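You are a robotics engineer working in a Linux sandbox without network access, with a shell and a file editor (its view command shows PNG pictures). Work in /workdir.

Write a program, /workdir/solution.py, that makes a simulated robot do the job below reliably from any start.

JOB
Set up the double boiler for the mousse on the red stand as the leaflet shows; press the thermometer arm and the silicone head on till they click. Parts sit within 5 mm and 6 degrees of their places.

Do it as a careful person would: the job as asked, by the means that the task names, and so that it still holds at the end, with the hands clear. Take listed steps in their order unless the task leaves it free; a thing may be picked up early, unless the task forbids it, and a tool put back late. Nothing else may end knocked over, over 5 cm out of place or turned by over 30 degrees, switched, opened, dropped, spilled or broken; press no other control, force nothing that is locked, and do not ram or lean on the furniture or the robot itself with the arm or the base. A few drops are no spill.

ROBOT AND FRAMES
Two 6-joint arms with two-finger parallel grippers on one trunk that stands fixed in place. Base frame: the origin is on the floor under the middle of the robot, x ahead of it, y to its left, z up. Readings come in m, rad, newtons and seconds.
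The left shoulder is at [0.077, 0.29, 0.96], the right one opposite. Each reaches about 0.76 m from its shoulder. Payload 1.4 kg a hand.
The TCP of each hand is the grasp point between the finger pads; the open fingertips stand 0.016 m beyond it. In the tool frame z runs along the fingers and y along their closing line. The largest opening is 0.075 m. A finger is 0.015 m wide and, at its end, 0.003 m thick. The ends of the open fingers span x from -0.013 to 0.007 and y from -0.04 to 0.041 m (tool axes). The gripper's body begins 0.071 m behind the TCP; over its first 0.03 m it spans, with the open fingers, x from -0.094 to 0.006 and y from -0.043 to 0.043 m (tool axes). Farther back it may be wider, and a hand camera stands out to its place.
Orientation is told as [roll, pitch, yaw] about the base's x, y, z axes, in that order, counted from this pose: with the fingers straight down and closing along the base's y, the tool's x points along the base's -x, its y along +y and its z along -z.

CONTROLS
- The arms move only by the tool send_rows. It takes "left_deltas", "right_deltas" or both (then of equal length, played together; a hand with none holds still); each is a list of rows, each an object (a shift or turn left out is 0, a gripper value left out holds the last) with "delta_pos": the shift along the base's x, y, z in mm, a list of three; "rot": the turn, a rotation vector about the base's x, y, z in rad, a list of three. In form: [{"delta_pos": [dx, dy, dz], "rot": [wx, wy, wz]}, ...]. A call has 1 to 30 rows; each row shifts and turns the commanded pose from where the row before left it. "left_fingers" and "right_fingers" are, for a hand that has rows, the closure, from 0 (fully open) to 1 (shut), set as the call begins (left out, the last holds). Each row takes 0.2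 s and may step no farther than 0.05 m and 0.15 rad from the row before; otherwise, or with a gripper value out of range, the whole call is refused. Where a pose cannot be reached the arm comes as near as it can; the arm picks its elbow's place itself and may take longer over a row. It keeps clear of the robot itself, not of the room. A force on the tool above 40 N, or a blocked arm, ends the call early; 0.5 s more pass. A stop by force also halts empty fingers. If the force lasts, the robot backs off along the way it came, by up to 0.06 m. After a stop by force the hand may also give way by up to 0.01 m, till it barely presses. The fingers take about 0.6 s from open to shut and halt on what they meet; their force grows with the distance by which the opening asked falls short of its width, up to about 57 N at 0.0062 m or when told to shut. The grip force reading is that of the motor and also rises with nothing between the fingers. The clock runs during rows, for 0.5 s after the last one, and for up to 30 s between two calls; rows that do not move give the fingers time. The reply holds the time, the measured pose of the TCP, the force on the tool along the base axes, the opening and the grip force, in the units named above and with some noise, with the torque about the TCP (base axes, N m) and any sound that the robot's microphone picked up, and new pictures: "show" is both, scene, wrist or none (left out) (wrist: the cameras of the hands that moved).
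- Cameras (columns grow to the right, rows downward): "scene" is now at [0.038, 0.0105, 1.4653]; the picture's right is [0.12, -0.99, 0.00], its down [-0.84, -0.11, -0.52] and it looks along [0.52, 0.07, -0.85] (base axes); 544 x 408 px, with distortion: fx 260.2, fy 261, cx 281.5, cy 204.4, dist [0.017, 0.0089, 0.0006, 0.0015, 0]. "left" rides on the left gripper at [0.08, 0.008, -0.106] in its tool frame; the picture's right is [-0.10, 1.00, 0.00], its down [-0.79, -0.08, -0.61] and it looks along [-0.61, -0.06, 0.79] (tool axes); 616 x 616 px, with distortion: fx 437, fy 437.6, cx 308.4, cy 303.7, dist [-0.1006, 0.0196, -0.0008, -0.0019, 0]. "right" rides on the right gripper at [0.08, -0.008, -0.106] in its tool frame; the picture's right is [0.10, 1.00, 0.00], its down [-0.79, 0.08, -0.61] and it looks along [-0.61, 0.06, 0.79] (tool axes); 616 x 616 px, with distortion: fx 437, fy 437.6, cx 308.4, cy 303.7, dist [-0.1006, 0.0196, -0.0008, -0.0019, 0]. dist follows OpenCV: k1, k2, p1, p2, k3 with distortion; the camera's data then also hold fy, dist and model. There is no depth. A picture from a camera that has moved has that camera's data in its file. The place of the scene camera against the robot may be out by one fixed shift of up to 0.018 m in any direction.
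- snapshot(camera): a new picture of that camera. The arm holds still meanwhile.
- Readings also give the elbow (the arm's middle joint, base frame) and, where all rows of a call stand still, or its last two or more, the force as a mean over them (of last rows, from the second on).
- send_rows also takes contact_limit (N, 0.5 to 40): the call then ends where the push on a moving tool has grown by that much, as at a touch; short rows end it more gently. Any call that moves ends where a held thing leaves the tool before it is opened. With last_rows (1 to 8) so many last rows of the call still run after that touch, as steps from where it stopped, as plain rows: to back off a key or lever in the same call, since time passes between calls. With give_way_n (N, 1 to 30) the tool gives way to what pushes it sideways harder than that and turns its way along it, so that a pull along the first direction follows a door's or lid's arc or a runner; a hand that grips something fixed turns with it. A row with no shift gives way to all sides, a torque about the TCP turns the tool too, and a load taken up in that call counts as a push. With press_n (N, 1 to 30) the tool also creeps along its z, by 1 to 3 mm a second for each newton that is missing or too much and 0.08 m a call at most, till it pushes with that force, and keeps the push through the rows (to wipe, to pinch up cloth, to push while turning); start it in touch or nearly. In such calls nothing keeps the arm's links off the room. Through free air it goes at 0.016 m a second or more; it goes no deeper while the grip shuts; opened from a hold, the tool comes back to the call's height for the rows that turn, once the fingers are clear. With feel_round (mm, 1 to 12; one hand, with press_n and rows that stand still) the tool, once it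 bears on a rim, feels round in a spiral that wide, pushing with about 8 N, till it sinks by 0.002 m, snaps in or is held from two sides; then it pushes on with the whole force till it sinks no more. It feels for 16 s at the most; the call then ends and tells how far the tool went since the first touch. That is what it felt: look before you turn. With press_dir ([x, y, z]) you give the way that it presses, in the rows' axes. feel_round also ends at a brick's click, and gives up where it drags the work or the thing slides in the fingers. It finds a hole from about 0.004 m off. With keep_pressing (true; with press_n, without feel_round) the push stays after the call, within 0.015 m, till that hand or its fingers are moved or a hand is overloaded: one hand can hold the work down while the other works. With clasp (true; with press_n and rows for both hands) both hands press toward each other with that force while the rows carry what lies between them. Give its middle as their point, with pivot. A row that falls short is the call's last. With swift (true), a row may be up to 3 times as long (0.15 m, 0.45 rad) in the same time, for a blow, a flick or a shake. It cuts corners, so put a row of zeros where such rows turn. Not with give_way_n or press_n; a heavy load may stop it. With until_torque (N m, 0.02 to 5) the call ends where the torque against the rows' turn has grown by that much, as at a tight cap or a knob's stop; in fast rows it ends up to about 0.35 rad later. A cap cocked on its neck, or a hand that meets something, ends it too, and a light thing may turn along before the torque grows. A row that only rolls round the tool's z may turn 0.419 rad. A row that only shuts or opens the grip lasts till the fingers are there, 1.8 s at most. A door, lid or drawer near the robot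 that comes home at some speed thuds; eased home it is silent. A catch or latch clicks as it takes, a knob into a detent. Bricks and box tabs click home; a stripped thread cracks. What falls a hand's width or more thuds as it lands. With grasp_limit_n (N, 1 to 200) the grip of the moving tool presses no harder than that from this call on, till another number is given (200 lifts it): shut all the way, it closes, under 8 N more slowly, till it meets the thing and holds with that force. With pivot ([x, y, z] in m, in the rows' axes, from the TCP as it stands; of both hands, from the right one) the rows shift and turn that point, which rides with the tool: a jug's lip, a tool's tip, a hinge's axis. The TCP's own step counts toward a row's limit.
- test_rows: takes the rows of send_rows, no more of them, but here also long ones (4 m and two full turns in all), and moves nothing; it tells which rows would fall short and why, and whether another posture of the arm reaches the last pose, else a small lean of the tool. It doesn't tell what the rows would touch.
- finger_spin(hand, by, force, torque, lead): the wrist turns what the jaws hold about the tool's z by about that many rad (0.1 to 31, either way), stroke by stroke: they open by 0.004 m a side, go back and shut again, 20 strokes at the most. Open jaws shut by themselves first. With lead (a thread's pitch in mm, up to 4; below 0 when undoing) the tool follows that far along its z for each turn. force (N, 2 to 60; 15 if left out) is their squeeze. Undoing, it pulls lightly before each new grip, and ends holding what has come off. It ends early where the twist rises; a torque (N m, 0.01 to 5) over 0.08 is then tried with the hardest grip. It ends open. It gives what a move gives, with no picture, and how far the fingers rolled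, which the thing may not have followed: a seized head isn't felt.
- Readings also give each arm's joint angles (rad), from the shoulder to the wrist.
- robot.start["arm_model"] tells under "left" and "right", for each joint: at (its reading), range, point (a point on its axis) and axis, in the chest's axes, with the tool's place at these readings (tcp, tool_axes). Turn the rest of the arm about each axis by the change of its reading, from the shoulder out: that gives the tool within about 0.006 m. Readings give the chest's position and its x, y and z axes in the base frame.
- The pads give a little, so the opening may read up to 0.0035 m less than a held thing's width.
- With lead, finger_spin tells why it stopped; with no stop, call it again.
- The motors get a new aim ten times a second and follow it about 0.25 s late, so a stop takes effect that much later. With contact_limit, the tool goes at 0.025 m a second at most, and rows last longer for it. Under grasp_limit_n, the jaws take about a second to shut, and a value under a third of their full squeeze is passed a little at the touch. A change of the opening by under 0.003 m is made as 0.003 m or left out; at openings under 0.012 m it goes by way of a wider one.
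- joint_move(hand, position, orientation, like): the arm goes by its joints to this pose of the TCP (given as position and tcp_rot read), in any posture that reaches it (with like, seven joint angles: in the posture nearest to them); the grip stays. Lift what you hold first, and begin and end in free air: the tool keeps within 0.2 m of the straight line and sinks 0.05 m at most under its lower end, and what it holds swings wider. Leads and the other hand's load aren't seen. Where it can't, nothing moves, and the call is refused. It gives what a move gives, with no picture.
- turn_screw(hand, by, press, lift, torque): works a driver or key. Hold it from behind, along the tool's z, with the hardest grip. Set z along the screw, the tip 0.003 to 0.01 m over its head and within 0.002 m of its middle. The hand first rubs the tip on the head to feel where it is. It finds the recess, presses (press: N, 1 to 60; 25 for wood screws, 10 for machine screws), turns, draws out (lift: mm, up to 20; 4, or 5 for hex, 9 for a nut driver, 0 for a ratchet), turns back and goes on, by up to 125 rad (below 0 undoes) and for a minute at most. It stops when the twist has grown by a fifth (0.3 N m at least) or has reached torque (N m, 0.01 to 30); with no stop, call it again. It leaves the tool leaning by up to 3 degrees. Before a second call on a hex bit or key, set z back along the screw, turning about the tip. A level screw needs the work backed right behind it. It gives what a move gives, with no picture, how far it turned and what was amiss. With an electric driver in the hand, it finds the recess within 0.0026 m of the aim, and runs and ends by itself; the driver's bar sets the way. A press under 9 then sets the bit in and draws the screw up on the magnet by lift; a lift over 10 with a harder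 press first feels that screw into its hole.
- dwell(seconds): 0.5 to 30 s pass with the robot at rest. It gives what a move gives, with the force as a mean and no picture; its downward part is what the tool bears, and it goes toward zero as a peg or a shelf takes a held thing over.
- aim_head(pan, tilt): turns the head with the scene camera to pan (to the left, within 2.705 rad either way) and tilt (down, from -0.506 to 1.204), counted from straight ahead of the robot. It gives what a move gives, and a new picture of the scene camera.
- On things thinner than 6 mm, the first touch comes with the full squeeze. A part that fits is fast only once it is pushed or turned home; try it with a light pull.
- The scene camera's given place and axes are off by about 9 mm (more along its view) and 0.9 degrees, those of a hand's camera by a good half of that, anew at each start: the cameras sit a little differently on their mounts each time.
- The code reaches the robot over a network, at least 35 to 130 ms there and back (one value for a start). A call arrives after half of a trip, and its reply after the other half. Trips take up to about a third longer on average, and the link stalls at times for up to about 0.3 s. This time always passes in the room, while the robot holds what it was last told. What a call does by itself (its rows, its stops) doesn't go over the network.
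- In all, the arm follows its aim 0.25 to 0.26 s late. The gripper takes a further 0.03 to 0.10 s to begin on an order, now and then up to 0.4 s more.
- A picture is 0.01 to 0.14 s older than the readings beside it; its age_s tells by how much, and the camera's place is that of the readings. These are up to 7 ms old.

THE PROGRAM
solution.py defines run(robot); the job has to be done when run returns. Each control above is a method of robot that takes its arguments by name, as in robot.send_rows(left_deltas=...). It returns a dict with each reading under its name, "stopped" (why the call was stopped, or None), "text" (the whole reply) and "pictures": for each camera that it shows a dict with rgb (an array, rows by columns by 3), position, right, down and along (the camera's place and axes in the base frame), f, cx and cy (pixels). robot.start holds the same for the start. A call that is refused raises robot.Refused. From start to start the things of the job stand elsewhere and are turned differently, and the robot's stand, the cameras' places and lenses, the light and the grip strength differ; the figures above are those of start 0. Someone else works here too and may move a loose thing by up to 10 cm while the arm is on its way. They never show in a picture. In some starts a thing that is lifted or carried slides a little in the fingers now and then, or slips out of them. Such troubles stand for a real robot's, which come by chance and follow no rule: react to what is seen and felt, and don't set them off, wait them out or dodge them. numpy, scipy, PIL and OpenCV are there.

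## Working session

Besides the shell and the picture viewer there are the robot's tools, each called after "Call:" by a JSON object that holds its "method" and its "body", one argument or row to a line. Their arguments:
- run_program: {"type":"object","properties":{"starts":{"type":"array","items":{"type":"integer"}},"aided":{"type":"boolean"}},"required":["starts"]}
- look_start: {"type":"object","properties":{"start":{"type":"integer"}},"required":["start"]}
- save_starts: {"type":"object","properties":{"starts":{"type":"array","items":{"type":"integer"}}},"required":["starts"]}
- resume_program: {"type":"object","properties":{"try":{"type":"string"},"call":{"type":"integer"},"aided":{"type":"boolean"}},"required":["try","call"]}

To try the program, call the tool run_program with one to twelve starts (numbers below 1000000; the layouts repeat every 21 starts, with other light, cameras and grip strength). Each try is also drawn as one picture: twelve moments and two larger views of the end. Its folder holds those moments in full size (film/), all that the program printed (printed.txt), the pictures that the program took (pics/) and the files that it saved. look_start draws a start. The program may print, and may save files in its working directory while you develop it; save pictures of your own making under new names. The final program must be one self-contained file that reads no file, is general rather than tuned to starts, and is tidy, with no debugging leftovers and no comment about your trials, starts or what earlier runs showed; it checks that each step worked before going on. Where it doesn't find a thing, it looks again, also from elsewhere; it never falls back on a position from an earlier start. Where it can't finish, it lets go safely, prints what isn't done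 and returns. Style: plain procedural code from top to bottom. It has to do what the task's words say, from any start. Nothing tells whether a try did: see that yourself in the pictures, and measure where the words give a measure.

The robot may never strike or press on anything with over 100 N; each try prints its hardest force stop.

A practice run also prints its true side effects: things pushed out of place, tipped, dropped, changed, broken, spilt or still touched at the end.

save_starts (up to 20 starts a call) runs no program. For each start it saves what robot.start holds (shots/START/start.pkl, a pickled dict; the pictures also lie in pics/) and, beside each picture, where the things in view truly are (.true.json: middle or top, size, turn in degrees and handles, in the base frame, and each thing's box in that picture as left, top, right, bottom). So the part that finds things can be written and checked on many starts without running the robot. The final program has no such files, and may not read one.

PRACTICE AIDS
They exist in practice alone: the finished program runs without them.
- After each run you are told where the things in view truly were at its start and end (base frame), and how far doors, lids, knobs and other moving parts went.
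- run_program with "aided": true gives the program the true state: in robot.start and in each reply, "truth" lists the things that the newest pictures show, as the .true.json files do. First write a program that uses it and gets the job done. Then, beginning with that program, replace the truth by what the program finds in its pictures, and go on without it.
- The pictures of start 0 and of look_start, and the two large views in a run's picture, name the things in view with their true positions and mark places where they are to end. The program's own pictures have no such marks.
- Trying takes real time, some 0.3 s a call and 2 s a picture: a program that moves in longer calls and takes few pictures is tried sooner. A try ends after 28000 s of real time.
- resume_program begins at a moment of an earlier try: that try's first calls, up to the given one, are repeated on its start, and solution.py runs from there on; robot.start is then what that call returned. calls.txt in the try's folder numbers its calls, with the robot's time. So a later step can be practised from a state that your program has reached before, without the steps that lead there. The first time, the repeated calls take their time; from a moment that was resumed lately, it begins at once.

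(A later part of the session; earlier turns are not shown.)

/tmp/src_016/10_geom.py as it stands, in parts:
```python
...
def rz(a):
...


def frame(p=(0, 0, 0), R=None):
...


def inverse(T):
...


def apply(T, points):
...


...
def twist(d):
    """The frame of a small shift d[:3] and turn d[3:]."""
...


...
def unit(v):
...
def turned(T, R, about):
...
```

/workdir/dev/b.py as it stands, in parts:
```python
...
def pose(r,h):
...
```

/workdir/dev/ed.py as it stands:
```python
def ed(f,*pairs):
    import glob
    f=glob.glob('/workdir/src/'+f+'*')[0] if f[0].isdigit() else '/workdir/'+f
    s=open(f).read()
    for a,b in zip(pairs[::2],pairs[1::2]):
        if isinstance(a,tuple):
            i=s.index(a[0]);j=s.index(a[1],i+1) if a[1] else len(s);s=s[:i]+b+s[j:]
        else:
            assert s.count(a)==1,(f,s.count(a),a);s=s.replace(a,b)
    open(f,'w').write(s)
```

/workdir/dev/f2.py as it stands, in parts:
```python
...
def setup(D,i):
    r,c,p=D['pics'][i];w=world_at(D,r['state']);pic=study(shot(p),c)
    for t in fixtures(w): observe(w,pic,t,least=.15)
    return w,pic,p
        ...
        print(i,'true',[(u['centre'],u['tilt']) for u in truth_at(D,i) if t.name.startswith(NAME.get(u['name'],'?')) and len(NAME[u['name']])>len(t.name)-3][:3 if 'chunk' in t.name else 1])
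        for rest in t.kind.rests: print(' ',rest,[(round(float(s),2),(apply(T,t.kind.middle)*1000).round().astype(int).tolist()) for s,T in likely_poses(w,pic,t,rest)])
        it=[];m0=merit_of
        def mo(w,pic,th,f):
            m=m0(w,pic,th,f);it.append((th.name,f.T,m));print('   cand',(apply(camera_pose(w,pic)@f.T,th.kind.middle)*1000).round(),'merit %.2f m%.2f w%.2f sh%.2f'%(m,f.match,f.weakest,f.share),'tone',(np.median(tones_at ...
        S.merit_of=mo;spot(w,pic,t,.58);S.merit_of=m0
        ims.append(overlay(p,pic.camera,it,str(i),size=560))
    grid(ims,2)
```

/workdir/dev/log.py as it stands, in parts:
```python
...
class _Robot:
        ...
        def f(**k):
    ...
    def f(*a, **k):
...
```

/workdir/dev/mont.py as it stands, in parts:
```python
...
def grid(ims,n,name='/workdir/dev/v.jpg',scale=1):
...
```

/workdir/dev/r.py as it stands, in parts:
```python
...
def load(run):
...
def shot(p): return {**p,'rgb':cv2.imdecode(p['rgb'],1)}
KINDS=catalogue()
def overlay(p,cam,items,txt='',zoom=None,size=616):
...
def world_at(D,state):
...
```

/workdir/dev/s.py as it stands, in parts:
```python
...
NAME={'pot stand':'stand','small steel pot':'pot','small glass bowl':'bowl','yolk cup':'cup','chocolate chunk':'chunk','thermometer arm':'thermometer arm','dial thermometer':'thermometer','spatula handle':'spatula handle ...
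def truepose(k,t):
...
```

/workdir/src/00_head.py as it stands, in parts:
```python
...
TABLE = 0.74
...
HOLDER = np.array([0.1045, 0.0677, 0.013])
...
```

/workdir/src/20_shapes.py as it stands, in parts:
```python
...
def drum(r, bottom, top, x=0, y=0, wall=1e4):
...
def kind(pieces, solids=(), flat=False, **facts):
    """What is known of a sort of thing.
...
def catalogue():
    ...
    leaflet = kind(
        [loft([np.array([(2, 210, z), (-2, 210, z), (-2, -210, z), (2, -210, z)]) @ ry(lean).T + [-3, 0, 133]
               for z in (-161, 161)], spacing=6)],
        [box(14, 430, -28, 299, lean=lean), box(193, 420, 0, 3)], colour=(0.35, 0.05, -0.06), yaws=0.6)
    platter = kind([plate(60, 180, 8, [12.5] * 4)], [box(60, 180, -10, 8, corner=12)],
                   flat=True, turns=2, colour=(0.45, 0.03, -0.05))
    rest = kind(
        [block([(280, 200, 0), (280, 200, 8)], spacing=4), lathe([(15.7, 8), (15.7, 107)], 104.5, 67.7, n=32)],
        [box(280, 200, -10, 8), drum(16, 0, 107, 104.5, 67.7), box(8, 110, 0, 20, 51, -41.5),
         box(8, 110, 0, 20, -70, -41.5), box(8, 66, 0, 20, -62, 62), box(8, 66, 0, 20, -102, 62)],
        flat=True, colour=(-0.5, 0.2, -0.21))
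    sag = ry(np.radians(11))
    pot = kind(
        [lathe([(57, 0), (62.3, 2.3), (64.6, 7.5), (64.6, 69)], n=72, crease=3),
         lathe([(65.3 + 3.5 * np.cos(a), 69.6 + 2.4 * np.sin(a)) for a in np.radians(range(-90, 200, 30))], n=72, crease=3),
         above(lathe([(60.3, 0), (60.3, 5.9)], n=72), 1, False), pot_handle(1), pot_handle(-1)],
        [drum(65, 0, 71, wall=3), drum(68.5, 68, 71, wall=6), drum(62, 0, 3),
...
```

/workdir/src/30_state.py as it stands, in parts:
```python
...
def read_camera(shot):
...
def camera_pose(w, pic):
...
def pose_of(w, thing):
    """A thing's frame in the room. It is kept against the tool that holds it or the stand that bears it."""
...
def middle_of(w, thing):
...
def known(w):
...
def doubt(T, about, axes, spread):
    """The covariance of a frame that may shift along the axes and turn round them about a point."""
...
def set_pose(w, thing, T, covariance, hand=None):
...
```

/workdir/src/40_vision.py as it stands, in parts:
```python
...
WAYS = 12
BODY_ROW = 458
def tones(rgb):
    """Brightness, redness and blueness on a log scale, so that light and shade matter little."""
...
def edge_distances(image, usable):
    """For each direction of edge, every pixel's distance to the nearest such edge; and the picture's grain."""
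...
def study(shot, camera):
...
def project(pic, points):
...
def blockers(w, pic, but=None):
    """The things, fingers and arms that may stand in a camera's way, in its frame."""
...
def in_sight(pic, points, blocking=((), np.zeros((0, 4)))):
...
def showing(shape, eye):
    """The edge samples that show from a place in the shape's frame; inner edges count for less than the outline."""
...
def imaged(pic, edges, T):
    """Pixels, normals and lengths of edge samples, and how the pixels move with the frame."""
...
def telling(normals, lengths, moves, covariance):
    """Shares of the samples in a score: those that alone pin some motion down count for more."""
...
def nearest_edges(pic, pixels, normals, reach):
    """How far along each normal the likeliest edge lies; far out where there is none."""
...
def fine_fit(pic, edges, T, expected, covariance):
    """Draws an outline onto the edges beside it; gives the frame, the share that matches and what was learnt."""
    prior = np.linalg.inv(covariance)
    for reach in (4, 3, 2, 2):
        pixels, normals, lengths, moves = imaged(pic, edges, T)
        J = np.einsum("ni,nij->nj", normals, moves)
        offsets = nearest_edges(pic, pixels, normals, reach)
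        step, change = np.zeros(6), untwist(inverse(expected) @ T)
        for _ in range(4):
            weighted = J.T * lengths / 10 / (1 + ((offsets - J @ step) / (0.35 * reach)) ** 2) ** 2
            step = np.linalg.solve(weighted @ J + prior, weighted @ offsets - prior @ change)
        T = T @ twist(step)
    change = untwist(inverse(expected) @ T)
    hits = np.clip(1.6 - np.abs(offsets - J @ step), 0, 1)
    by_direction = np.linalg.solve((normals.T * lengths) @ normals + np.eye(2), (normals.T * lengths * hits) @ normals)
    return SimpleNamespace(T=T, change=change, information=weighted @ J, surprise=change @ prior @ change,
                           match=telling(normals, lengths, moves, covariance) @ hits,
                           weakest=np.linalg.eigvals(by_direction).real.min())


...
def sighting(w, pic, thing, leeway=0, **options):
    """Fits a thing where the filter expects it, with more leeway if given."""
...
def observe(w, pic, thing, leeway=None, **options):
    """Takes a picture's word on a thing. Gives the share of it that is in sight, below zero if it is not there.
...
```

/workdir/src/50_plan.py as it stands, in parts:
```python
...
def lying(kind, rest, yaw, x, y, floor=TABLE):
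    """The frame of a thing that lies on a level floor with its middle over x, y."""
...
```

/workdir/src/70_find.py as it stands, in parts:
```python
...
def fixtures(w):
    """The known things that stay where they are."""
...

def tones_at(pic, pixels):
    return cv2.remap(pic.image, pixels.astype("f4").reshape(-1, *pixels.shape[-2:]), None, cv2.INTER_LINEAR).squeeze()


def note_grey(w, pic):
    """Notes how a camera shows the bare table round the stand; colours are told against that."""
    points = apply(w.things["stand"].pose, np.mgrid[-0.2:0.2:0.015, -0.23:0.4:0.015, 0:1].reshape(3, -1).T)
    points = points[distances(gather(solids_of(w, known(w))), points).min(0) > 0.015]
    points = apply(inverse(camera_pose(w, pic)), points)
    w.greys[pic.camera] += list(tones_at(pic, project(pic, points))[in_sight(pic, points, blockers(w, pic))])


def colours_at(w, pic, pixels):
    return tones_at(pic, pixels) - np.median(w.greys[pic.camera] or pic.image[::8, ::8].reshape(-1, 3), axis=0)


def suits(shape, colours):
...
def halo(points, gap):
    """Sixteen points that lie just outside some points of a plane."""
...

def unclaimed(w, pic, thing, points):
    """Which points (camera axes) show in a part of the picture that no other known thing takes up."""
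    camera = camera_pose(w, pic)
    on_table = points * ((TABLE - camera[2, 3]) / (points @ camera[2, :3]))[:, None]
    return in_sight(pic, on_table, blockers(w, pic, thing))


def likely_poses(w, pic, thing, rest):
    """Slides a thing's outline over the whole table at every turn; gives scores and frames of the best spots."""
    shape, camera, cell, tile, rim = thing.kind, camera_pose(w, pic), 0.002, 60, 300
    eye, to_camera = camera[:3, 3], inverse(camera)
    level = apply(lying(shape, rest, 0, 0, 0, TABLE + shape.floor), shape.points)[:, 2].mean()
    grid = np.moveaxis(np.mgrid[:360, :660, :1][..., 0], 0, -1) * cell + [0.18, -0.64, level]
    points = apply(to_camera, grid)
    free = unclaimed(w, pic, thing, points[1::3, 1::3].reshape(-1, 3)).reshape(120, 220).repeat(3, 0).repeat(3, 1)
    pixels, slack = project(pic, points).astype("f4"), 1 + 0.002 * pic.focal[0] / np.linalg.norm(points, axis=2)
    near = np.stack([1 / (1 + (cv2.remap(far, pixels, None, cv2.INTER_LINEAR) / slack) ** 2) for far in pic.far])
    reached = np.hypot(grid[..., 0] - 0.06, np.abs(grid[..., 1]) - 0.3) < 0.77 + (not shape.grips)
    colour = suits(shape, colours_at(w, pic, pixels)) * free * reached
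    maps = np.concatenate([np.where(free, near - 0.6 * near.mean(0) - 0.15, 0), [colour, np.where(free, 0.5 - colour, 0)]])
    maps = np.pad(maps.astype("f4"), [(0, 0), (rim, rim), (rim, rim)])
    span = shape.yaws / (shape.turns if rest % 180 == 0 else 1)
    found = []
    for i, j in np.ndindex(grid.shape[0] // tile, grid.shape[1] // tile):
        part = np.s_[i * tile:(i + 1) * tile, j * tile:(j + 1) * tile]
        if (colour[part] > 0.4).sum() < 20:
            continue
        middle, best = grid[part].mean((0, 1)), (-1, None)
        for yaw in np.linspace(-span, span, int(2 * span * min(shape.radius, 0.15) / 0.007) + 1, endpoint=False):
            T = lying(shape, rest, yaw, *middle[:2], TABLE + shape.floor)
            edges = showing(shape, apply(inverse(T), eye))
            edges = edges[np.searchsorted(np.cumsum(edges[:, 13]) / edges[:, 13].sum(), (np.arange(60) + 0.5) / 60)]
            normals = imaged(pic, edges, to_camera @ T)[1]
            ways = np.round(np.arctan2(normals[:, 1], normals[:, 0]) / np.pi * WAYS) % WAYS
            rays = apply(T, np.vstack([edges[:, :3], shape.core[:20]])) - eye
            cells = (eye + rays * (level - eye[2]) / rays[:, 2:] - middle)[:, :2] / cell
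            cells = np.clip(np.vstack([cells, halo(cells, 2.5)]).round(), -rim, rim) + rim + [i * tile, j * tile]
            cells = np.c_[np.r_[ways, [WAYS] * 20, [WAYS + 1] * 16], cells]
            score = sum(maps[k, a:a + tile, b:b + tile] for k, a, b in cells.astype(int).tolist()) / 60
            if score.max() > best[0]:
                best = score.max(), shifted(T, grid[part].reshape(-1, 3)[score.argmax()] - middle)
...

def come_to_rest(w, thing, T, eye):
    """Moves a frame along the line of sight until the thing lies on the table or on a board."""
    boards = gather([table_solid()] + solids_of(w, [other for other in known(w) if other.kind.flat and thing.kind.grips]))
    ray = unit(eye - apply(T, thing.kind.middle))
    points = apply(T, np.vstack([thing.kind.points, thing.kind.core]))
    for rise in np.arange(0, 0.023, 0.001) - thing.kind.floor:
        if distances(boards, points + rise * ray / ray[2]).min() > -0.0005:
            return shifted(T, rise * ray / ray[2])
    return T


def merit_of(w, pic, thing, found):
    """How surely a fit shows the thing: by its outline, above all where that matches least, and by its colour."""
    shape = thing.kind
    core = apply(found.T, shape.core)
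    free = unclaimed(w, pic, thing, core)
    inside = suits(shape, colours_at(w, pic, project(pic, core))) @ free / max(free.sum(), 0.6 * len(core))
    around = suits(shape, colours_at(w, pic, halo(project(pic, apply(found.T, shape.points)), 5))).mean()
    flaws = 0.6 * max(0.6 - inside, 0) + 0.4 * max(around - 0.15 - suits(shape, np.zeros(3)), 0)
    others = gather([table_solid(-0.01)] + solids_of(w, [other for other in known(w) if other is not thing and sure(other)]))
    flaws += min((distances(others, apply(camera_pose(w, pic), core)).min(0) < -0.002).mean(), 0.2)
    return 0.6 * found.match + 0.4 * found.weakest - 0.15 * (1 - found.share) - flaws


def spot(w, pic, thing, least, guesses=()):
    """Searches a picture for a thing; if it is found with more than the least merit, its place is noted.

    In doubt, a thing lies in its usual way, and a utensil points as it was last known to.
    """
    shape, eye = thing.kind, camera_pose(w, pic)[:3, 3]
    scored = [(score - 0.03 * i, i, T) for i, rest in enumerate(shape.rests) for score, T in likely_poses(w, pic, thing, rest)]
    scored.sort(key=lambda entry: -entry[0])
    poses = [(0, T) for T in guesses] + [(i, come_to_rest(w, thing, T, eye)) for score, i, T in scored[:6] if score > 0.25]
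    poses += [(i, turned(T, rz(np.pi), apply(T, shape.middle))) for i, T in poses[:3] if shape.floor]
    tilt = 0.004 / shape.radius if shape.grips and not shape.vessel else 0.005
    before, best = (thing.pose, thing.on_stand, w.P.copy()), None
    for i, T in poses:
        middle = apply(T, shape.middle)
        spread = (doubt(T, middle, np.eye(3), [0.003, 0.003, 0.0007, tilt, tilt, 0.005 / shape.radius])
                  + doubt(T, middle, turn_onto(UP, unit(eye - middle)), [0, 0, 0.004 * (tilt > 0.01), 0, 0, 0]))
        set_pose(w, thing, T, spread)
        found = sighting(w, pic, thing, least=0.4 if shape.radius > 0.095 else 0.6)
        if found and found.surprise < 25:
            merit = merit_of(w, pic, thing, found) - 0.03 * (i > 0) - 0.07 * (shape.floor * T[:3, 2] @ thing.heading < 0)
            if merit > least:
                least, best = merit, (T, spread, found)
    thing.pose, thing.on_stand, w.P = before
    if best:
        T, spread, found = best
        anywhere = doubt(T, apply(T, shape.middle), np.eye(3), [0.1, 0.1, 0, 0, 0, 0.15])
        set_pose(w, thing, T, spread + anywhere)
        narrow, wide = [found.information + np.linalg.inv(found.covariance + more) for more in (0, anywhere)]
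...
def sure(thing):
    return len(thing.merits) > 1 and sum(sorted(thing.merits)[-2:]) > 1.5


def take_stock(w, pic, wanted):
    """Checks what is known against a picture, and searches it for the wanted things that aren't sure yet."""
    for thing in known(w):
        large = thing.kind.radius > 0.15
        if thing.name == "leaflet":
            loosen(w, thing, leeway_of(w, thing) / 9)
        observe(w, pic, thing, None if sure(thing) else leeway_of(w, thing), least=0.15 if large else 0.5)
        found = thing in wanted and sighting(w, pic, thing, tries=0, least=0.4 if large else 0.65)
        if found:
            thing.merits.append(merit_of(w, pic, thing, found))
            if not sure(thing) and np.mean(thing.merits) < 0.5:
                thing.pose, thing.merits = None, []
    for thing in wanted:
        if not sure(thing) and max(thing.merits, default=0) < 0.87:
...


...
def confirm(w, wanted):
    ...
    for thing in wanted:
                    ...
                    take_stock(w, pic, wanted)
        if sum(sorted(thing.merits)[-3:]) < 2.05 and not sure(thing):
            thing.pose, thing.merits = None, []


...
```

```bash
cd /workdir/dev && python3 - <<'E'
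from ed import ed
ed('70','''    flaws = 0.6 * max(0.6 - inside, 0) + 0.4 * max(around - 0.15 - suits(shape, np.zeros(3)), 0)
''','''    plain = suits(shape, np.zeros(3))
    flaws = 0.6 * max(0.6 - inside - 0.55 * plain * free.mean(), 0) + 0.4 * max(around - 0.15 - plain, 0)
''')
E
cat > f3.py <<'E'
# f3.py THING RUN.. : in every survey picture that shows the thing: merit at the true pose, and what spot finds
from f2 import *
def true_poses(D,w,name,i=0):
    out={}
    for e in D['log'][:60]:
        cur={}
        for t in e.get('truth') or []:
            if t['name'] in NAME: cur.setdefault(NAME[t['name']],[]).append(t)
        for k,v in cur.items():
            if len(v)>len(out.get(k,[])): out[k]=v
    G=w.things['stand'].pose@inverse(truepose('stand',out['stand'][0]));k=name if 'chunk' not in name else 'chunk'
    P=[G@truepose(k,t) for t in out[k]]
    if k=='thermometer': P=[turned(P[0],rz(a),apply(P[0],KINDS[k].middle)) for a in np.arange(4)*np.pi/2]
    return P
if __name__=='__main__':
  ims=[]
  for run in sys.argv[2:]:
    D=load(run);res=[]
    for i,(r,c,p) in enumerate(D['pics']):
        if i<9 or c=='scene': continue
        if r['state']['misc'].get('clutter',1)==0 or r['state']['misc'].get('surveyed'): break
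        w,pic,p=setup(D,i);t=[t for t in w.things.values() if t.name.endswith(sys.argv[1])][-1];best=None
        for u in w.things.values():
            if u.kind is t.kind: u.pose=None
        P=true_poses(D,w,t.name)
        for T in P:
            set_pose(w,t,T,doubt(T,apply(T,t.kind.middle),np.eye(3),[.002]*3+[.03]*3));f=sighting(w,pic,t,least=.5)
            if f: best=max(best or (-1,),(merit_of(w,pic,t,f),f),key=lambda x:x[0])
        t.pose=None
        if not best: continue
        ok=spot(w,pic,t,.58);e=ok and min(np.linalg.norm(middle_of(w,t)-apply(T,t.kind.middle)) for T in P)<.012
        res.append('%d:%.2f(m%.2f w%.2f sh%.1f)%s'%(i,best[0],best[1].match,best[1].weakest,best[1].share,'+' if e else 'X%.2f'%t.merits[0] if ok else '-'))
        if not e and best[1].share>.7: ims.append(overlay(p,c,[(t.name,best[1].T,1)],f'{run} {i}',zoom=0,size=300))
    print(run,*res)
  if ims: grid(ims[:12],4)
E
python3 f3.py meter 17_6 17_19 16_3 16_0
```

```text
17_6 14:0.70(m0.71 w0.69 sh1.0)+ 15:0.56(m0.65 w0.58 sh0.6)X0.59 16:0.49(m0.55 w0.50 sh0.7)- 20:0.70(m0.78 w0.71 sh0.6)- 26:0.68(m0.68 w0.67 sh1.0)+ 27:0.67(m0.70 w0.63 sh1.0)+ 28:0.68(m0.74 w0.59 sh1.0)X0.69 29:0.64(m0.64 w0.64 sh1.0)+
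17_19 14:0.42(m0.68 w0.57 sh0.8)- 15:0.69(m0.90 w0.85 sh0.5)-
16_3 13:0.35(m0.40 w0.37 sh0.8)- 14:0.84(m0.88 w0.83 sh0.9)- 15:0.88(m0.90 w0.85 sh1.0)+ 19:0.87(m0.90 w0.83 sh1.0)- 20:0.78(m0.90 w0.86 sh0.7)-
16_0 13:0.79(m0.84 w0.83 sh0.7)- 14:0.85(m0.88 w0.81 sh1.0)+ 15:0.73(m0.79 w0.64 sh1.0)+ 16:0.65(m0.69 w0.67 sh0.8)+ 18:0.26(m0.37 w0.31 sh0.7)-
```

View /workdir/dev/v.jpg

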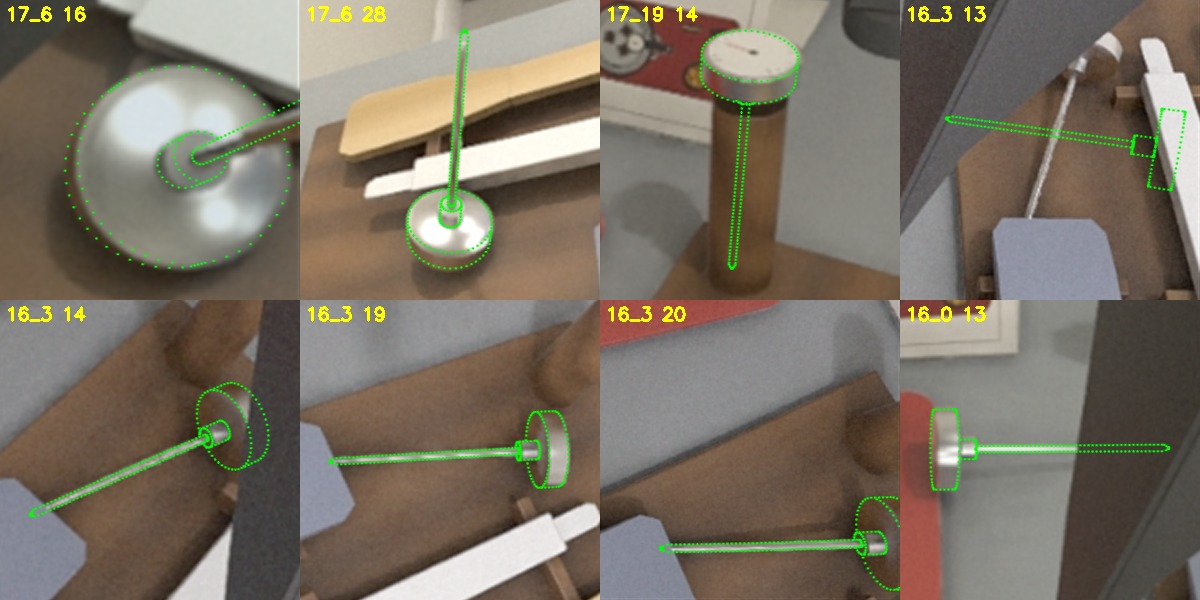

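```bash
cd /workdir/dev && python3 - <<'E'
from ed import ed
ed('20','drum(16, 0, 107, 104.5, 67.7)','drum(16, 0, 107, 104.5, 67.7, 10)')
ed('70',('def unclaimed','def come_to_rest'),'''def unclaimed(w, pic, thing, points):
    """Which points (camera axes) are in sight with no other known thing close behind them."""
    camera = camera_pose(w, pic)
    down = -points @ camera[2, :3]
    return in_sight(pic, points * (np.minimum(camera[2, 3] - TABLE, down + 0.012) / down)[:, None], blockers(w, pic, thing))


def stencil(w, pic, shape, T, level):
    """Where a shape's outline, core and surround show on a level plane, and which map is to be read for each point."""
    camera = camera_pose(w, pic)
    eye = camera[:3, 3]
    edges = showing(shape, apply(inverse(T), eye))[::2]
    _, normals, lengths, _ = imaged(pic, edges, inverse(camera) @ T)
    shares = lengths * (normals @ np.linalg.inv(normals.T * lengths @ normals / lengths.sum() + np.eye(2) / 10) * normals).sum(1)
    k = np.searchsorted(np.cumsum(shares) / shares.sum(), (np.arange(60) + 0.5) / 60)
    ways = np.round(np.arctan2(normals[k, 1], normals[k, 0]) / np.pi * WAYS) % WAYS
    rays = apply(T, np.vstack([edges[k, :3], shape.core[:20]])) - eye
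    points = (eye + rays * (level - eye[2]) / rays[:, 2:])[:, :2]
    return np.vstack([points, halo(points, 0.005)]), np.r_[ways, [WAYS] * 20, [WAYS + 1] * 16]


def likely_poses(w, pic, thing, rest):
    """Slides a thing's outline over the whole table at every turn; gives scores and frames of the best spots."""
    shape, cell, tile, rim = thing.kind, 0.002, 60, 300
    level = apply(lying(shape, rest, 0, 0, 0, TABLE + shape.floor), shape.points)[:, 2].mean()
    grid = np.moveaxis(np.mgrid[:360, :660, :1][..., 0], 0, -1) * cell + [0.18, -0.64, level]
    points = apply(inverse(camera_pose(w, pic)), grid)
    free = unclaimed(w, pic, thing, points[1::3, 1::3].reshape(-1, 3)).reshape(120, 220).repeat(3, 0).repeat(3, 1)
    pixels, slack = project(pic, points).astype("f4"), 0.8 + 0.0014 * pic.focal[0] / np.linalg.norm(points, axis=2)
    near = np.stack([1 / (1 + (cv2.remap(far, pixels, None, cv2.INTER_LINEAR) / slack) ** 2) for far in pic.far])
    colour, plain = suits(shape, colours_at(w, pic, pixels)), suits(shape, np.zeros(3))
    maps = np.concatenate([near - 0.6 * near.mean(0) - 0.12, (1 - 0.8 * plain) * np.array([colour - 0.5, 0.2 - colour])])
    maps = np.pad((maps * free).astype("f4"), [(0, 0), (rim, rim), (rim, rim)])
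    reached = np.hypot(grid[..., 0] - 0.06, np.abs(grid[..., 1]) - 0.3) < 0.77 + (not shape.grips)
    span = shape.yaws / (shape.turns if rest % 180 == 0 else 1)
    scores, yaws = np.zeros((2, *free.shape), "f4")
    for i, j in np.ndindex(grid.shape[0] // tile, grid.shape[1] // tile):
        part = np.s_[i * tile:(i + 1) * tile, j * tile:(j + 1) * tile]
        if ((colour[part] + 0.5 * plain > 0.4) & free[part] & reached[part]).sum() < 20:
            continue
        middle = grid[part].mean((0, 1))[:2]
        for yaw in np.linspace(-span, span, int(2 * span * min(shape.radius, 0.15) / 0.006) + 1, endpoint=False):
            spots, layers = stencil(w, pic, shape, lying(shape, rest, yaw, *middle, TABLE + shape.floor), level)
            cells = np.c_[layers, np.clip(((spots - middle) / cell).round(), -rim, rim) + rim + [i * tile, j * tile]]
            score = sum(maps[k, a:a + tile, b:b + tile] for k, a, b in cells.astype(int).tolist()) / 60
            yaws[part][score > scores[part]] = yaw
            scores[part] = np.maximum(scores[part], score)
    peaks = (scores == cv2.dilate(scores, np.ones((19, 19), np.uint8))) & (scores > 0.15) & reached
    return [(score, lying(shape, rest, yaw, x, y, TABLE + shape.floor))
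            for score, yaw, (x, y, _) in sorted(zip(scores[peaks], yaws[peaks], grid[peaks].tolist()))[-12:]]


''',
'''    inside = suits(shape, colours_at(w, pic, project(pic, core))) @ free / max(free.sum(), 0.6 * len(core))''',
'''    inside = suits(shape, colours_at(w, pic, project(pic, core))) @ free / max(free.sum(), 0.5 * found.share * len(core))''',
'for score, i, T in scored[:6] if score > 0.25]','for score, i, T in scored[:12]\n                                         if score > scored[0][0] - 0.15]',
'least=0.4 if shape.radius > 0.095 else 0.6)','least=0.42 if shape.radius > 0.06 else 0.65)',
'least=0.4 if large else 0.65)','least=0.42 if thing.kind.radius > 0.06 else 0.65)')
E
time python3 f3.py meter 17_6 17_19 16_3 16_0
```

```text
17_6 14:0.70(m0.71 w0.69 sh1.0)+ 15:0.56(m0.65 w0.58 sh0.6)X0.66 16:0.49(m0.55 w0.50 sh0.7)X0.58 20:0.70(m0.78 w0.71 sh0.6)X0.71 26:0.68(m0.68 w0.67 sh1.0)+ 27:0.67(m0.70 w0.63 sh1.0)X0.66 28:0.68(m0.74 w0.59 sh1.0)X0.73 29:0.64(m0.64 w0.64 sh1.0)+
17_19 14:0.62(m0.69 w0.58 sh0.8)X0.63 15:0.81(m0.90 w0.85 sh0.5)X0.59
16_3 13:0.35(m0.40 w0.37 sh0.8)X0.62 14:0.84(m0.88 w0.83 sh0.9)+ 15:0.88(m0.90 w0.85 sh1.0)+ 19:0.87(m0.90 w0.83 sh1.0)+ 20:0.78(m0.90 w0.86 sh0.7)+
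16_0 13:0.79(m0.84 w0.83 sh0.7)+ 14:0.85(m0.88 w0.81 sh1.0)+ 15:0.73(m0.79 w0.64 sh1.0)+ 16:0.65(m0.69 w0.67 sh0.8)+ 18:0.26(m0.37 w0.31 sh0.7)X0.65
real	1m35.737s
user	1m59.667s
sys	0m2.190s
```

```bash
cd /workdir/dev && sed -i "s/ims.append(overlay(p,pic.camera,it,str(i),size=560))/ims.append(overlay(p,pic.camera,[x for x in it if x[2]>.6],str(i),size=560))/" f2.py && python3 f2.py 17_6 "[15,20,27,28]" meter | grep -v "merit 0.[0-5]\|\[(" | cut -c1-120
```

```text
   cand [ 507. -257.  768.] merit 0.66 m0.75 w0.74 sh0.84 tone [-0.81  0.14 -0.14]
   cand [ 590. -198.  756.] merit 0.61 m0.64 w0.63 sh0.87 tone [-0.07  0.05 -0.06]
  180 []
   cand [ 564. -255.  757.] merit 0.72 m0.80 w0.76 sh0.55 tone [0.37 0.02 0.  ]
   cand [580.  -4. 765.] merit 0.60 m0.65 w0.60 sh1.00 tone [-0.4   0.72 -0.35]
   cand [ 517. -226.  808.] merit 0.69 m0.70 w0.68 sh1.00 tone [ 0.    0.04 -0.03]
   cand [ 637. -226.  751.] merit -0.24 m0.45 w0.10 sh0.60 tone [-0.52  0.28 -0.31]
   cand [557.  23. 764.] merit 0.63 m0.67 w0.64 sh1.00 tone [-0.44  0.69 -0.33]
   cand [ 545. -413.  800.] merit 0.64 m0.74 w0.50 sh1.00 tone [ 0.03  0.04 -0.05]
   cand [ 540. -252.  767.] merit 0.74 m0.79 w0.76 sh0.70 tone [0.42 0.02 0.  ]
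   cand [ 475. -214.  760.] merit 0.68 m0.75 w0.57 sh1.00 tone [ 0.32  0.03 -0.01]
   cand [ 573. -123.  752.] merit 0.71 m0.83 w0.59 sh0.83 tone [-0.58  0.02 -0.02]
   cand [ 426. -266.  763.] merit 0.61 m0.70 w0.53 sh1.00 tone [-0.06  0.17 -0.15]
```

View /workdir/dev/v.jpg

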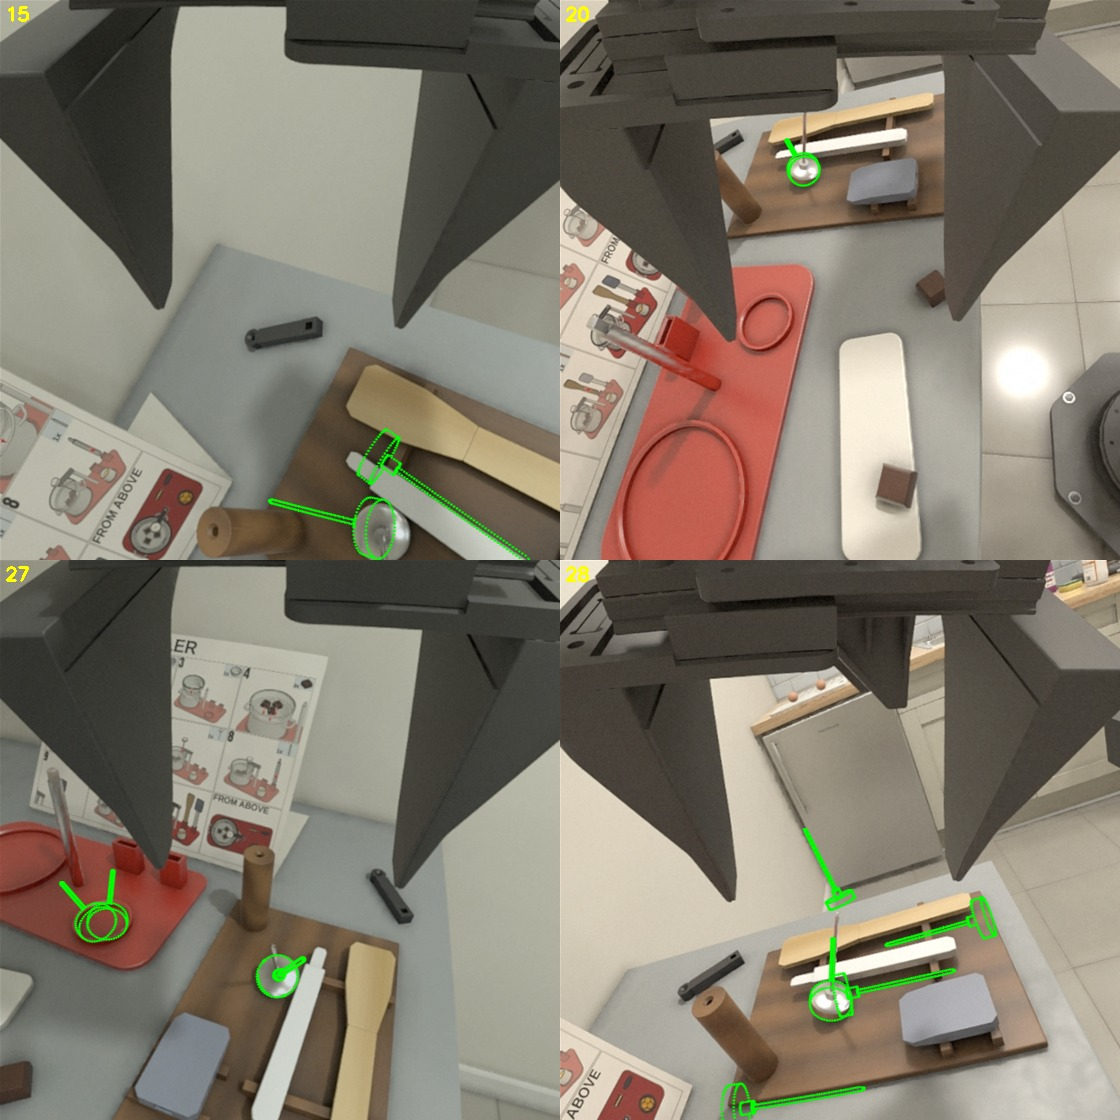

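```bash
cd /workdir/dev && python3 - <<'E'
from ed import ed
ed('40','''    return SimpleNamespace(T=T, change=change, information=weighted @ J, surprise=change @ prior @ change,
                           match=telling(normals, lengths, moves, covariance) @ hits,
                           weakest=''','''    hits *= telling(normals, lengths, moves, covariance)
    return SimpleNamespace(T=T, change=change, information=weighted @ J, surprise=change @ prior @ change, hits=hits,
                           pixels=pixels, match=hits.sum(), weakest=''')
ed('70','def stencil(','''def explained(w, pic, but):
    """A mask of the picture that is 1 along the outlines of the other things that have been found."""
    mask = np.zeros(pic.image.shape[:2], "f4")
    for thing in known(w):
        if thing is not but and max(thing.merits, default=thing.kind.radius > 0.18) > 0.7:
            T = inverse(camera_pose(w, pic)) @ pose_of(w, thing)
            edges = showing(thing.kind, inverse(T)[:3, 3])
            edges = edges[in_sight(pic, apply(T, edges[:, :3]))]
            ends = edges[:, None, :3] + (edges[:, 3:6] * edges[:, 13:])[:, None] * [[-1], [1]]
            cv2.polylines(mask, list(project(pic, apply(T, ends)).round().astype("i4")), False, 1, 4)
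    return mask


def stencil(''','def likely_poses(w, pic, thing, rest):','def likely_poses(w, pic, thing, rest, mask):',
'''    maps = np.concatenate([near - 0.6 * near.mean(0) - 0.12,''','''    near *= 1 - 0.6 * sample(mask, pixels)
    maps = np.concatenate([near - 0.6 * near.mean(0) - 0.12,''',
'(cv2.remap(far, pixels, None, cv2.INTER_LINEAR) / slack)','(sample(far, pixels) / slack)','project(pic, points).astype("f4"), 0.8','project(pic, points), 0.8',
('def tones_at','def note_grey'),'''def sample(image, pixels):
    return cv2.remap(image, pixels.astype("f4").reshape(-1, *pixels.shape[-2:]), None, cv2.INTER_LINEAR).squeeze()


''','list(tones_at(pic, project','list(sample(pic.image, project','return tones_at(pic, pixels)','return sample(pic.image, pixels)',
'def merit_of(w, pic, thing, found):','def merit_of(w, pic, thing, found, mask):',
'''    return 0.6 * found.match + 0.4 * found.weakest - 0.15''','''    flaws += 0.6 * max(found.hits @ sample(mask, found.pixels) - 0.05, 0)
    return 0.6 * found.match + 0.4 * found.weakest - 0.15''',
'''    shape, eye = thing.kind, camera_pose(w, pic)[:3, 3]
    scored = [(score - 0.03 * i, i, T) for i, rest in enumerate(shape.rests) for score, T in likely_poses(w, pic, thing, rest)]''',
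'''    shape, eye, mask = thing.kind, camera_pose(w, pic)[:3, 3], explained(w, pic, thing)
    scored = [(score - 0.03 * i, i, T) for i, rest in enumerate(shape.rests)
              for score, T in likely_poses(w, pic, thing, rest, mask)]''',
'merit = merit_of(w, pic, thing, found) -','merit = merit_of(w, pic, thing, found, mask) -','append(merit_of(w, pic, thing, found))','append(merit_of(w, pic, thing, found, explained(w, pic, thing)))',
'''    return len(thing.merits) > 1 and sum(sorted(thing.merits)[-2:]) > 1.5''','''    return sum(sorted(thing.merits)[-2:]) > 1.5 or sum(sorted(thing.merits)[-3:]) > 1.95''',
'''        if sum(sorted(thing.merits)[-3:]) < 2.05 and not sure(thing):''','''        if not sure(thing):''')
ed('dev/f2.py','likely_poses(w,pic,t,rest)]','likely_poses(w,pic,t,rest,explained(w,pic,t))[-4:]]','def mo(w,pic,th,f):','def mo(w,pic,th,f,k):','m0(w,pic,th,f)','m0(w,pic,th,f,k)','tones_at(pic,','sample(pic.image,','for t in fixtures(w): observe(w,pic,t,least=.15)','for t in known(w): observe(w,pic,t,least=.15 if t.kind.radius>.15 else .5)')
ed('dev/f3.py','merit_of(w,pic,t,f)','merit_of(w,pic,t,f,explained(w,pic,t))','spot(w,pic,t,.58)','spot(w,pic,t,.58,[w.things["rest"].pose@frame(HOLDER)]*(t.name=="thermometer") if w.things["rest"].pose is not None else [])')
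E
time python3 f3.py meter 17_6 17_19 16_3 16_0
```

```text
17_6 14:0.71(m0.71 w0.69 sh1.0)+ 15:0.58(m0.66 w0.61 sh0.6)X0.63 16:0.49(m0.55 w0.50 sh0.7)- 20:0.55(m0.71 w0.64 sh0.6)X0.64 26:0.67(m0.68 w0.66 sh1.0)+ 27:0.68(m0.71 w0.64 sh1.0)X0.67 28:0.58(m0.75 w0.59 sh1.0)X0.69 29:0.63(m0.64 w0.61 sh1.0)+
17_19 14:0.56(m0.69 w0.58 sh0.8)X0.61 15:0.69(m0.89 w0.85 sh0.5)+
16_3 13:0.36(m0.41 w0.39 sh0.8)X0.63 14:0.84(m0.88 w0.84 sh0.9)+ 15:0.88(m0.90 w0.86 sh1.0)+ 19:0.87(m0.90 w0.84 sh1.0)+ 20:0.78(m0.90 w0.86 sh0.8)+
16_0 13:0.79(m0.83 w0.83 sh0.7)+ 14:0.82(m0.88 w0.81 sh1.0)+ 15:0.72(m0.80 w0.65 sh1.0)+ 16:0.66(m0.70 w0.70 sh0.8)+ 18:0.24(m0.35 w0.30 sh0.7)X0.62
real	1m42.587s
user	2m14.244s
sys	0m2.281s
```

```bash
cd /workdir/dev && cat > f4.py <<'E'
# f4.py THING RUN:PIC .. : zoomed fit at the true pose, hits green, misses magenta
from f3 import *
ims=[]
for a in sys.argv[2:]:
    run,i=a.split(':');D=load(run);w,pic,p=setup(D,int(i));t=[t for t in w.things.values() if t.name.endswith(sys.argv[1])][-1];F=[]
    for T in true_poses(D,w,t.name):
        set_pose(w,t,T,doubt(T,apply(T,t.kind.middle),np.eye(3),[.004]*3+[.1]*3));F.append(sighting(w,pic,t,least=.4,tries=5))
    f=max(filter(None,F),key=lambda f:f.match);lo,hi=f.pixels.min(0),f.pixels.max(0);z=360/(hi-lo).max();o=(lo+hi)/2-200/z
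    m=cv2.warpAffine((255*(shot(p)['rgb']/255.)**.7).astype('u1'),np.array([[z,0,-z*o[0]],[0,z,-z*o[1]]]),(400,400),flags=cv2.INTER_CUBIC)
    for v,h in zip((f.pixels-o)*z,f.hits): cv2.circle(m,tuple((v*16).astype(int)),12,(0,255,0) if h>0 else (255,0,255),-1,cv2.LINE_AA,4)
    T=camera_pose(w,pic)@f.T;cv2.putText(m,a+' %.2f'%f.match,(5,20),0,.6,(255,255,0),2);ims.append(m);print(a,T[:3,2],apply(T,[0,0,.109])*1000)
grid(ims,3)
E
python3 f4.py meter 17_6:14 17_6:26 17_6:28 17_6:29 17_19:14 17_19:15
```

```text
17_6:14 [ 0.45  0.02 -0.89] [ 543.38 -213.27  762.58]
17_6:26 [ 0.44  0.02 -0.9 ] [ 541.48 -214.42  761.92]
17_6:28 [ 0.43 -0.03 -0.9 ] [ 541.05 -212.73  762.65]
17_6:29 [ 0.21 -0.05 -0.98] [ 537.05 -214.75  768.43]
17_19:14 [ 0.03 -0.1   1.  ] [ 589.62 -210.06  860.21]
17_19:15 [ 0.01 -0.01  1.  ] [ 587.6  -212.25  858.43]
```

View /workdir/dev/v.jpg

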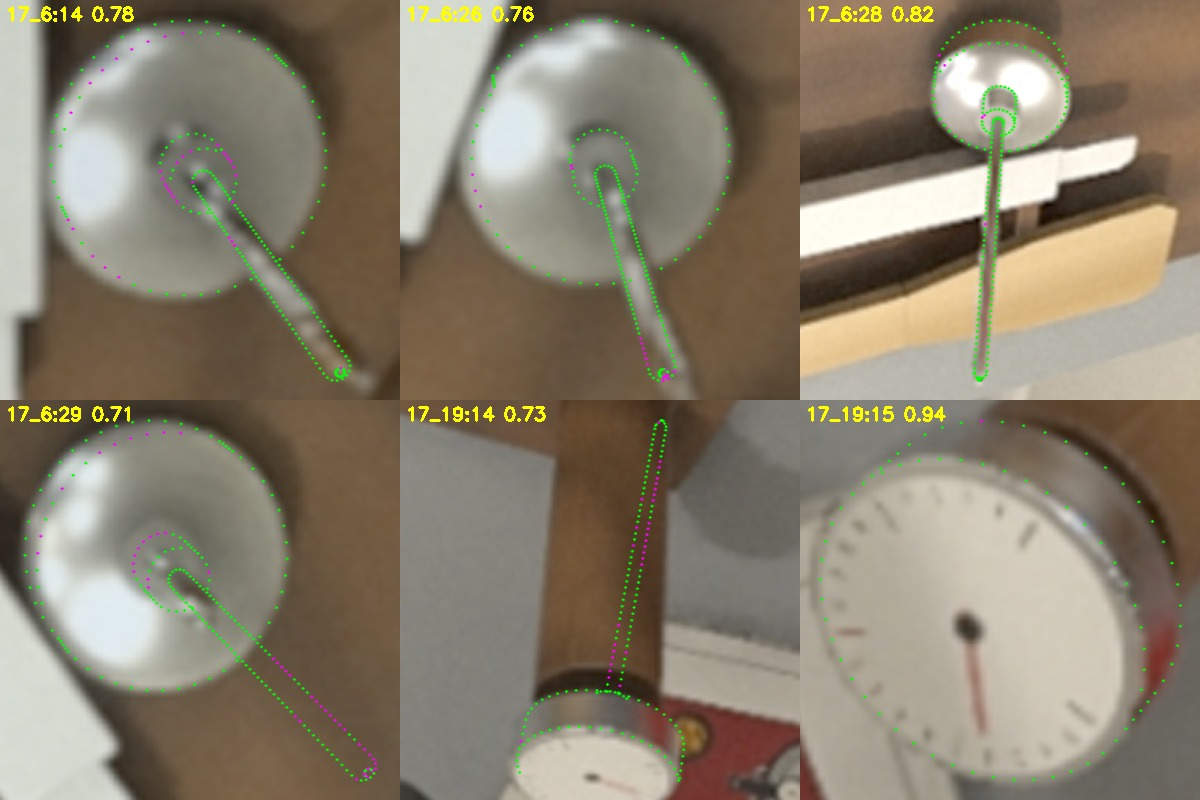

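```bash
cd /workdir/dev && python3 - <<'E'
from r import *
rng=np.random.default_rng(0)
for run,i in [('17_6',29),('17_6',9),('17_19',14),('17_19',9),('16_3',15),('16_0',14),('16_0',9),('16_0',0)]:
    D=load(run);r,c,p=D['pics'][i];pic=study(shot(p),c);n=20000
    px=rng.uniform(8,np.array(pic.image.shape[1::-1])-8,(n,2));nr=unit(rng.normal(size=(n,2)))
    sm=cv2.GaussianBlur(pic.image,(0,0),3);g=np.sqrt((cv2.Sobel(sm,-1,1,0)**2+cv2.Sobel(sm,-1,0,1)**2).sum(2))/8
    flat=sample(cv2.dilate(g,np.ones((5,5))),px)<.008;b=sample(sm,px)[:,0]
    h=np.clip(1.6-np.abs(nearest_edges(pic,px,nr,2)),0,1)
    s1=cv2.GaussianBlur(pic.image,(0,0),.7);g1=np.sqrt((cv2.Sobel(s1,-1,1,0)**2+cv2.Sobel(s1,-1,0,1)**2))/8;G=sample(g1,px)
    print(run,i,'grain %.4f'%pic.grain,'ch',(np.median(G[flat],0)*1000).round(1),[(lo,round(float(h[m].mean()),2),round(float(np.median(np.linalg.norm(G[m],axis=1))*1000),1)) for lo in (4.1,4.4,4.7,5.0,5.3) for m in [flat&(b>lo)&(b<lo+.3)] if m.sum()>30])
E
```

```text
17_6 29 grain 0.0051 ch [2.9 1.7 1.3] [(4.1, 0.08, 6.8), (4.4, 0.03, 5.2), (4.7, 0.01, 3.4), (5.0, 0.0, 2.7), (5.3, 0.0, 1.9)]
17_6 9 grain 0.0060 ch [3.9 2.2 1.6] [(4.1, 0.17, 8.5), (4.4, 0.05, 6.2), (4.7, 0.0, 4.6), (5.0, 0.0, 4.1), (5.3, 0.0, 2.7)]
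17_19 14 grain 0.0052 ch [3.2 2.  1.5] [(4.1, 0.08, 6.5), (4.4, 0.03, 5.5), (4.7, 0.0, 3.6), (5.0, 0.0, 2.7)]
17_19 9 grain 0.0055 ch [3.4 1.9 1.5] [(4.1, 0.06, 6.7), (4.4, 0.01, 5.0), (4.7, 0.01, 3.6), (5.0, 0.0, 2.9)]
16_3 15 grain 0.0055 ch [3.7 2.3 1.7] [(4.1, 0.5, 11.6), (4.4, 0.33, 9.5), (4.7, 0.07, 6.4), (5.0, 0.02, 5.2), (5.3, 0.01, 3.3)]
16_0 14 grain 0.0054 ch [3.5 2.1 1.6] [(4.1, 0.18, 7.7), (4.4, 0.03, 5.8), (4.7, 0.01, 4.0), (5.0, 0.01, 3.3), (5.3, 0.0, 2.2)]
16_0 9 grain 0.0049 ch [3.1 1.8 1.3] [(4.1, 0.16, 6.6), (4.4, 0.02, 4.7), (4.7, 0.01, 3.4), (5.0, 0.01, 3.0)]
16_0 0 grain 0.0043 ch [2.4 1.3 1. ] [(4.1, 0.13, 5.8), (4.4, 0.08, 5.1), (4.7, 0.03, 3.5), (5.0, 0.01, 2.4), (5.3, 0.01, 2.0)]
```

```bash
cd /workdir/dev && python3 - <<'E'
from ed import ed
ed('40',('def edge_distances','def photograph'),'''def edge_distances(image):
    """For each direction of edge, every pixel's distance to the nearest such edge; and the grain in grey levels."""
    smooth = cv2.GaussianBlur(image, (0, 0), 0.7)
    gx, gy = cv2.Sobel(smooth, -1, 1, 0) / 8, cv2.Sobel(smooth, -1, 0, 1) / 8
    xx, yy, xy = (gx * gx).sum(2), (gy * gy).sum(2), (gx * gy).sum(2)
    strength, angle = np.sqrt(xx + yy) * np.exp(smooth[..., 0]), np.arctan2(2 * xy, xx - yy) / 2
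    grain = max(np.median(np.linalg.norm(image - smooth, axis=2) * np.exp(smooth[..., 0])), 0.15)
    gx, gy = [(20 * strength * f(angle) / grain).astype(np.int16) for f in (np.cos, np.sin)]
    edge = cv2.Canny(gx, gy, 70, 115, L2gradient=True) > 0
    maps = [~(edge & (np.abs(np.cos(angle - k * np.pi / WAYS)) > np.cos(0.3))) for k in range(WAYS)]
    return np.stack([cv2.distanceTransform(m.astype(np.uint8), cv2.DIST_L2, 3) for m in maps]), grain


def study(shot, camera):
    image = tones(shot["rgb"])[:None if camera == "scene" else BODY_ROW]
    far, grain = edge_distances(image)
    return SimpleNamespace(camera=camera, image=image, far=far, grain=grain, told=read_camera(shot), dist=shot["dist"],
                           focal=np.array([shot["f"], shot["fy"]]), centre=np.array([shot["cx"], shot["cy"]]))


''','''    slope = np.linalg.norm(profile[:, 2:] - profile[:, :-2], axis=2)
''','''    change = profile[:, 2:] - profile[:, :-2]
    slope = np.linalg.norm(change, axis=2)
    crisp = np.linalg.norm(change[:, 1:-1] - change.mean(1, keepdims=True), axis=2) * np.exp(profile[:, 2:-2, 0])
''','(b > 2.5 * pic.grain))','(crisp > CRISP * pic.grain))','WAYS = 12','CRISP = 2.5\nWAYS = 12')
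E
cat > g1.py <<'E'
# true vs shifted match statistics for logged sightings
from r import *
import s as S
rng=np.random.default_rng(0);C=[]
for run in ['17_6','17_19','16_3','16_0']:
    D=load(run);best={}
    for i,n,T,m in D['ev']:
        if i>8 and m>best.get((i,n),(0,))[0]: best[i,n]=(m,T)
    last=-1
    for (i,n),(m,T) in sorted(best.items()):
        r,c,p=D['pics'][i]
        if i>46 or c=='scene': continue
        if i!=last: w=world_at(D,r['state']);pic=study(shot(p),c);last=i
        t=w.things[n]
        if t.pose is None or m<.55 or (t.merits and max(t.merits)<.7) or np.linalg.norm(pose_of(w,t)[:3,3]-(camera_pose(w,pic)@T)[:3,3])>.008: continue
        e=showing(t.kind,inverse(T)[:3,3]);e=e[in_sight(pic,apply(T,e[:,:3]),blockers(w,pic,t))]
        if len(e)>20: C.append((n.rstrip(' 123'),pic,e,T))
print(sorted({round(float(c[1].grain),2) for c in C}))
cov=np.diag([.002]*3+[.02]*3)**2
for k in eval(sys.argv[1]):
    S.CRISP=k;R={};rng=np.random.default_rng(0)
    for n,pic,e,T in C:
        R.setdefault(n,[]).append([fine_fit(pic,e,U,U,cov).match for U in (T,twist(np.r_[unit(rng.normal(size=2))*.02,0,0,0,0])@T)])
    print(k,*['%s %.2f/%.2f|%.2f'%(n[-5:],*np.percentile(np.array(v)[:,0],[50,10]),np.percentile(np.array(v)[:,1],85)) for n,v in sorted(R.items())])
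E
python3 g1.py "[1,1.5,2,2.5,3,4]"
```

```text
[0.21, 0.22, 0.23, 0.24, 0.25, 0.26, 0.27, 0.28, 0.29, 0.3, 0.31, 0.32, 0.33, 0.34, 0.36, 0.46, 0.48, 0.49, 0.5, 0.51, 0.52, 0.53, 0.54, 0.55, 0.56, 0.58, 0.59]
1 atula 0.95/0.88|0.73 bowl 0.86/0.81|0.69 chunk 0.91/0.82|0.74 cup 0.99/0.96|0.63 aflet 0.96/0.87|0.86 atter 0.97/0.81|0.76 pot 0.83/0.70|0.67 rest 0.89/0.77|0.73  head 0.97/0.90|0.74 andle 0.95/0.87|0.79 stand 0.83/0.78|0.66 meter 0.75/0.70|0.68 r arm 0.91/0.76|0.77
1.5 atula 0.95/0.88|0.69 bowl 0.86/0.80|0.63 chunk 0.91/0.82|0.66 cup 0.99/0.96|0.55 aflet 0.94/0.87|0.83 atter 0.97/0.81|0.67 pot 0.82/0.70|0.60 rest 0.89/0.77|0.67  head 0.97/0.90|0.65 andle 0.95/0.87|0.75 stand 0.84/0.77|0.60 meter 0.75/0.70|0.57 r arm 0.90/0.75|0.72
2 atula 0.95/0.88|0.61 bowl 0.85/0.80|0.53 chunk 0.91/0.81|0.52 cup 0.99/0.96|0.45 aflet 0.94/0.86|0.79 atter 0.97/0.81|0.53 pot 0.81/0.69|0.48 rest 0.87/0.76|0.55  head 0.97/0.90|0.54 andle 0.95/0.87|0.63 stand 0.83/0.77|0.53 meter 0.75/0.70|0.46 r arm 0.89/0.71|0.61
2.5 atula 0.94/0.88|0.55 bowl 0.84/0.77|0.44 chunk 0.91/0.80|0.38 cup 0.99/0.96|0.36 aflet 0.94/0.85|0.76 atter 0.97/0.81|0.40 pot 0.78/0.68|0.37 rest 0.86/0.74|0.47  head 0.97/0.90|0.39 andle 0.95/0.87|0.55 stand 0.83/0.76|0.47 meter 0.76/0.71|0.38 r arm 0.88/0.65|0.55
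3 atula 0.94/0.88|0.46 bowl 0.83/0.76|0.37 chunk 0.91/0.79|0.29 cup 0.99/0.96|0.32 aflet 0.94/0.84|0.70 atter 0.95/0.81|0.35 pot 0.77/0.67|0.31 rest 0.84/0.72|0.39  head 0.97/0.90|0.34 andle 0.95/0.87|0.51 stand 0.83/0.76|0.41 meter 0.75/0.71|0.32 r arm 0.87/0.61|0.47
4 atula 0.95/0.88|0.41 bowl 0.79/0.68|0.31 chunk 0.90/0.77|0.22 cup 0.99/0.96|0.22 aflet 0.93/0.84|0.68 atter 0.95/0.81|0.30 pot 0.75/0.63|0.24 rest 0.81/0.68|0.32  head 0.97/0.89|0.28 andle 0.95/0.87|0.42 stand 0.83/0.74|0.34 meter 0.76/0.71|0.24 r arm 0.85/0.57|0.41
```

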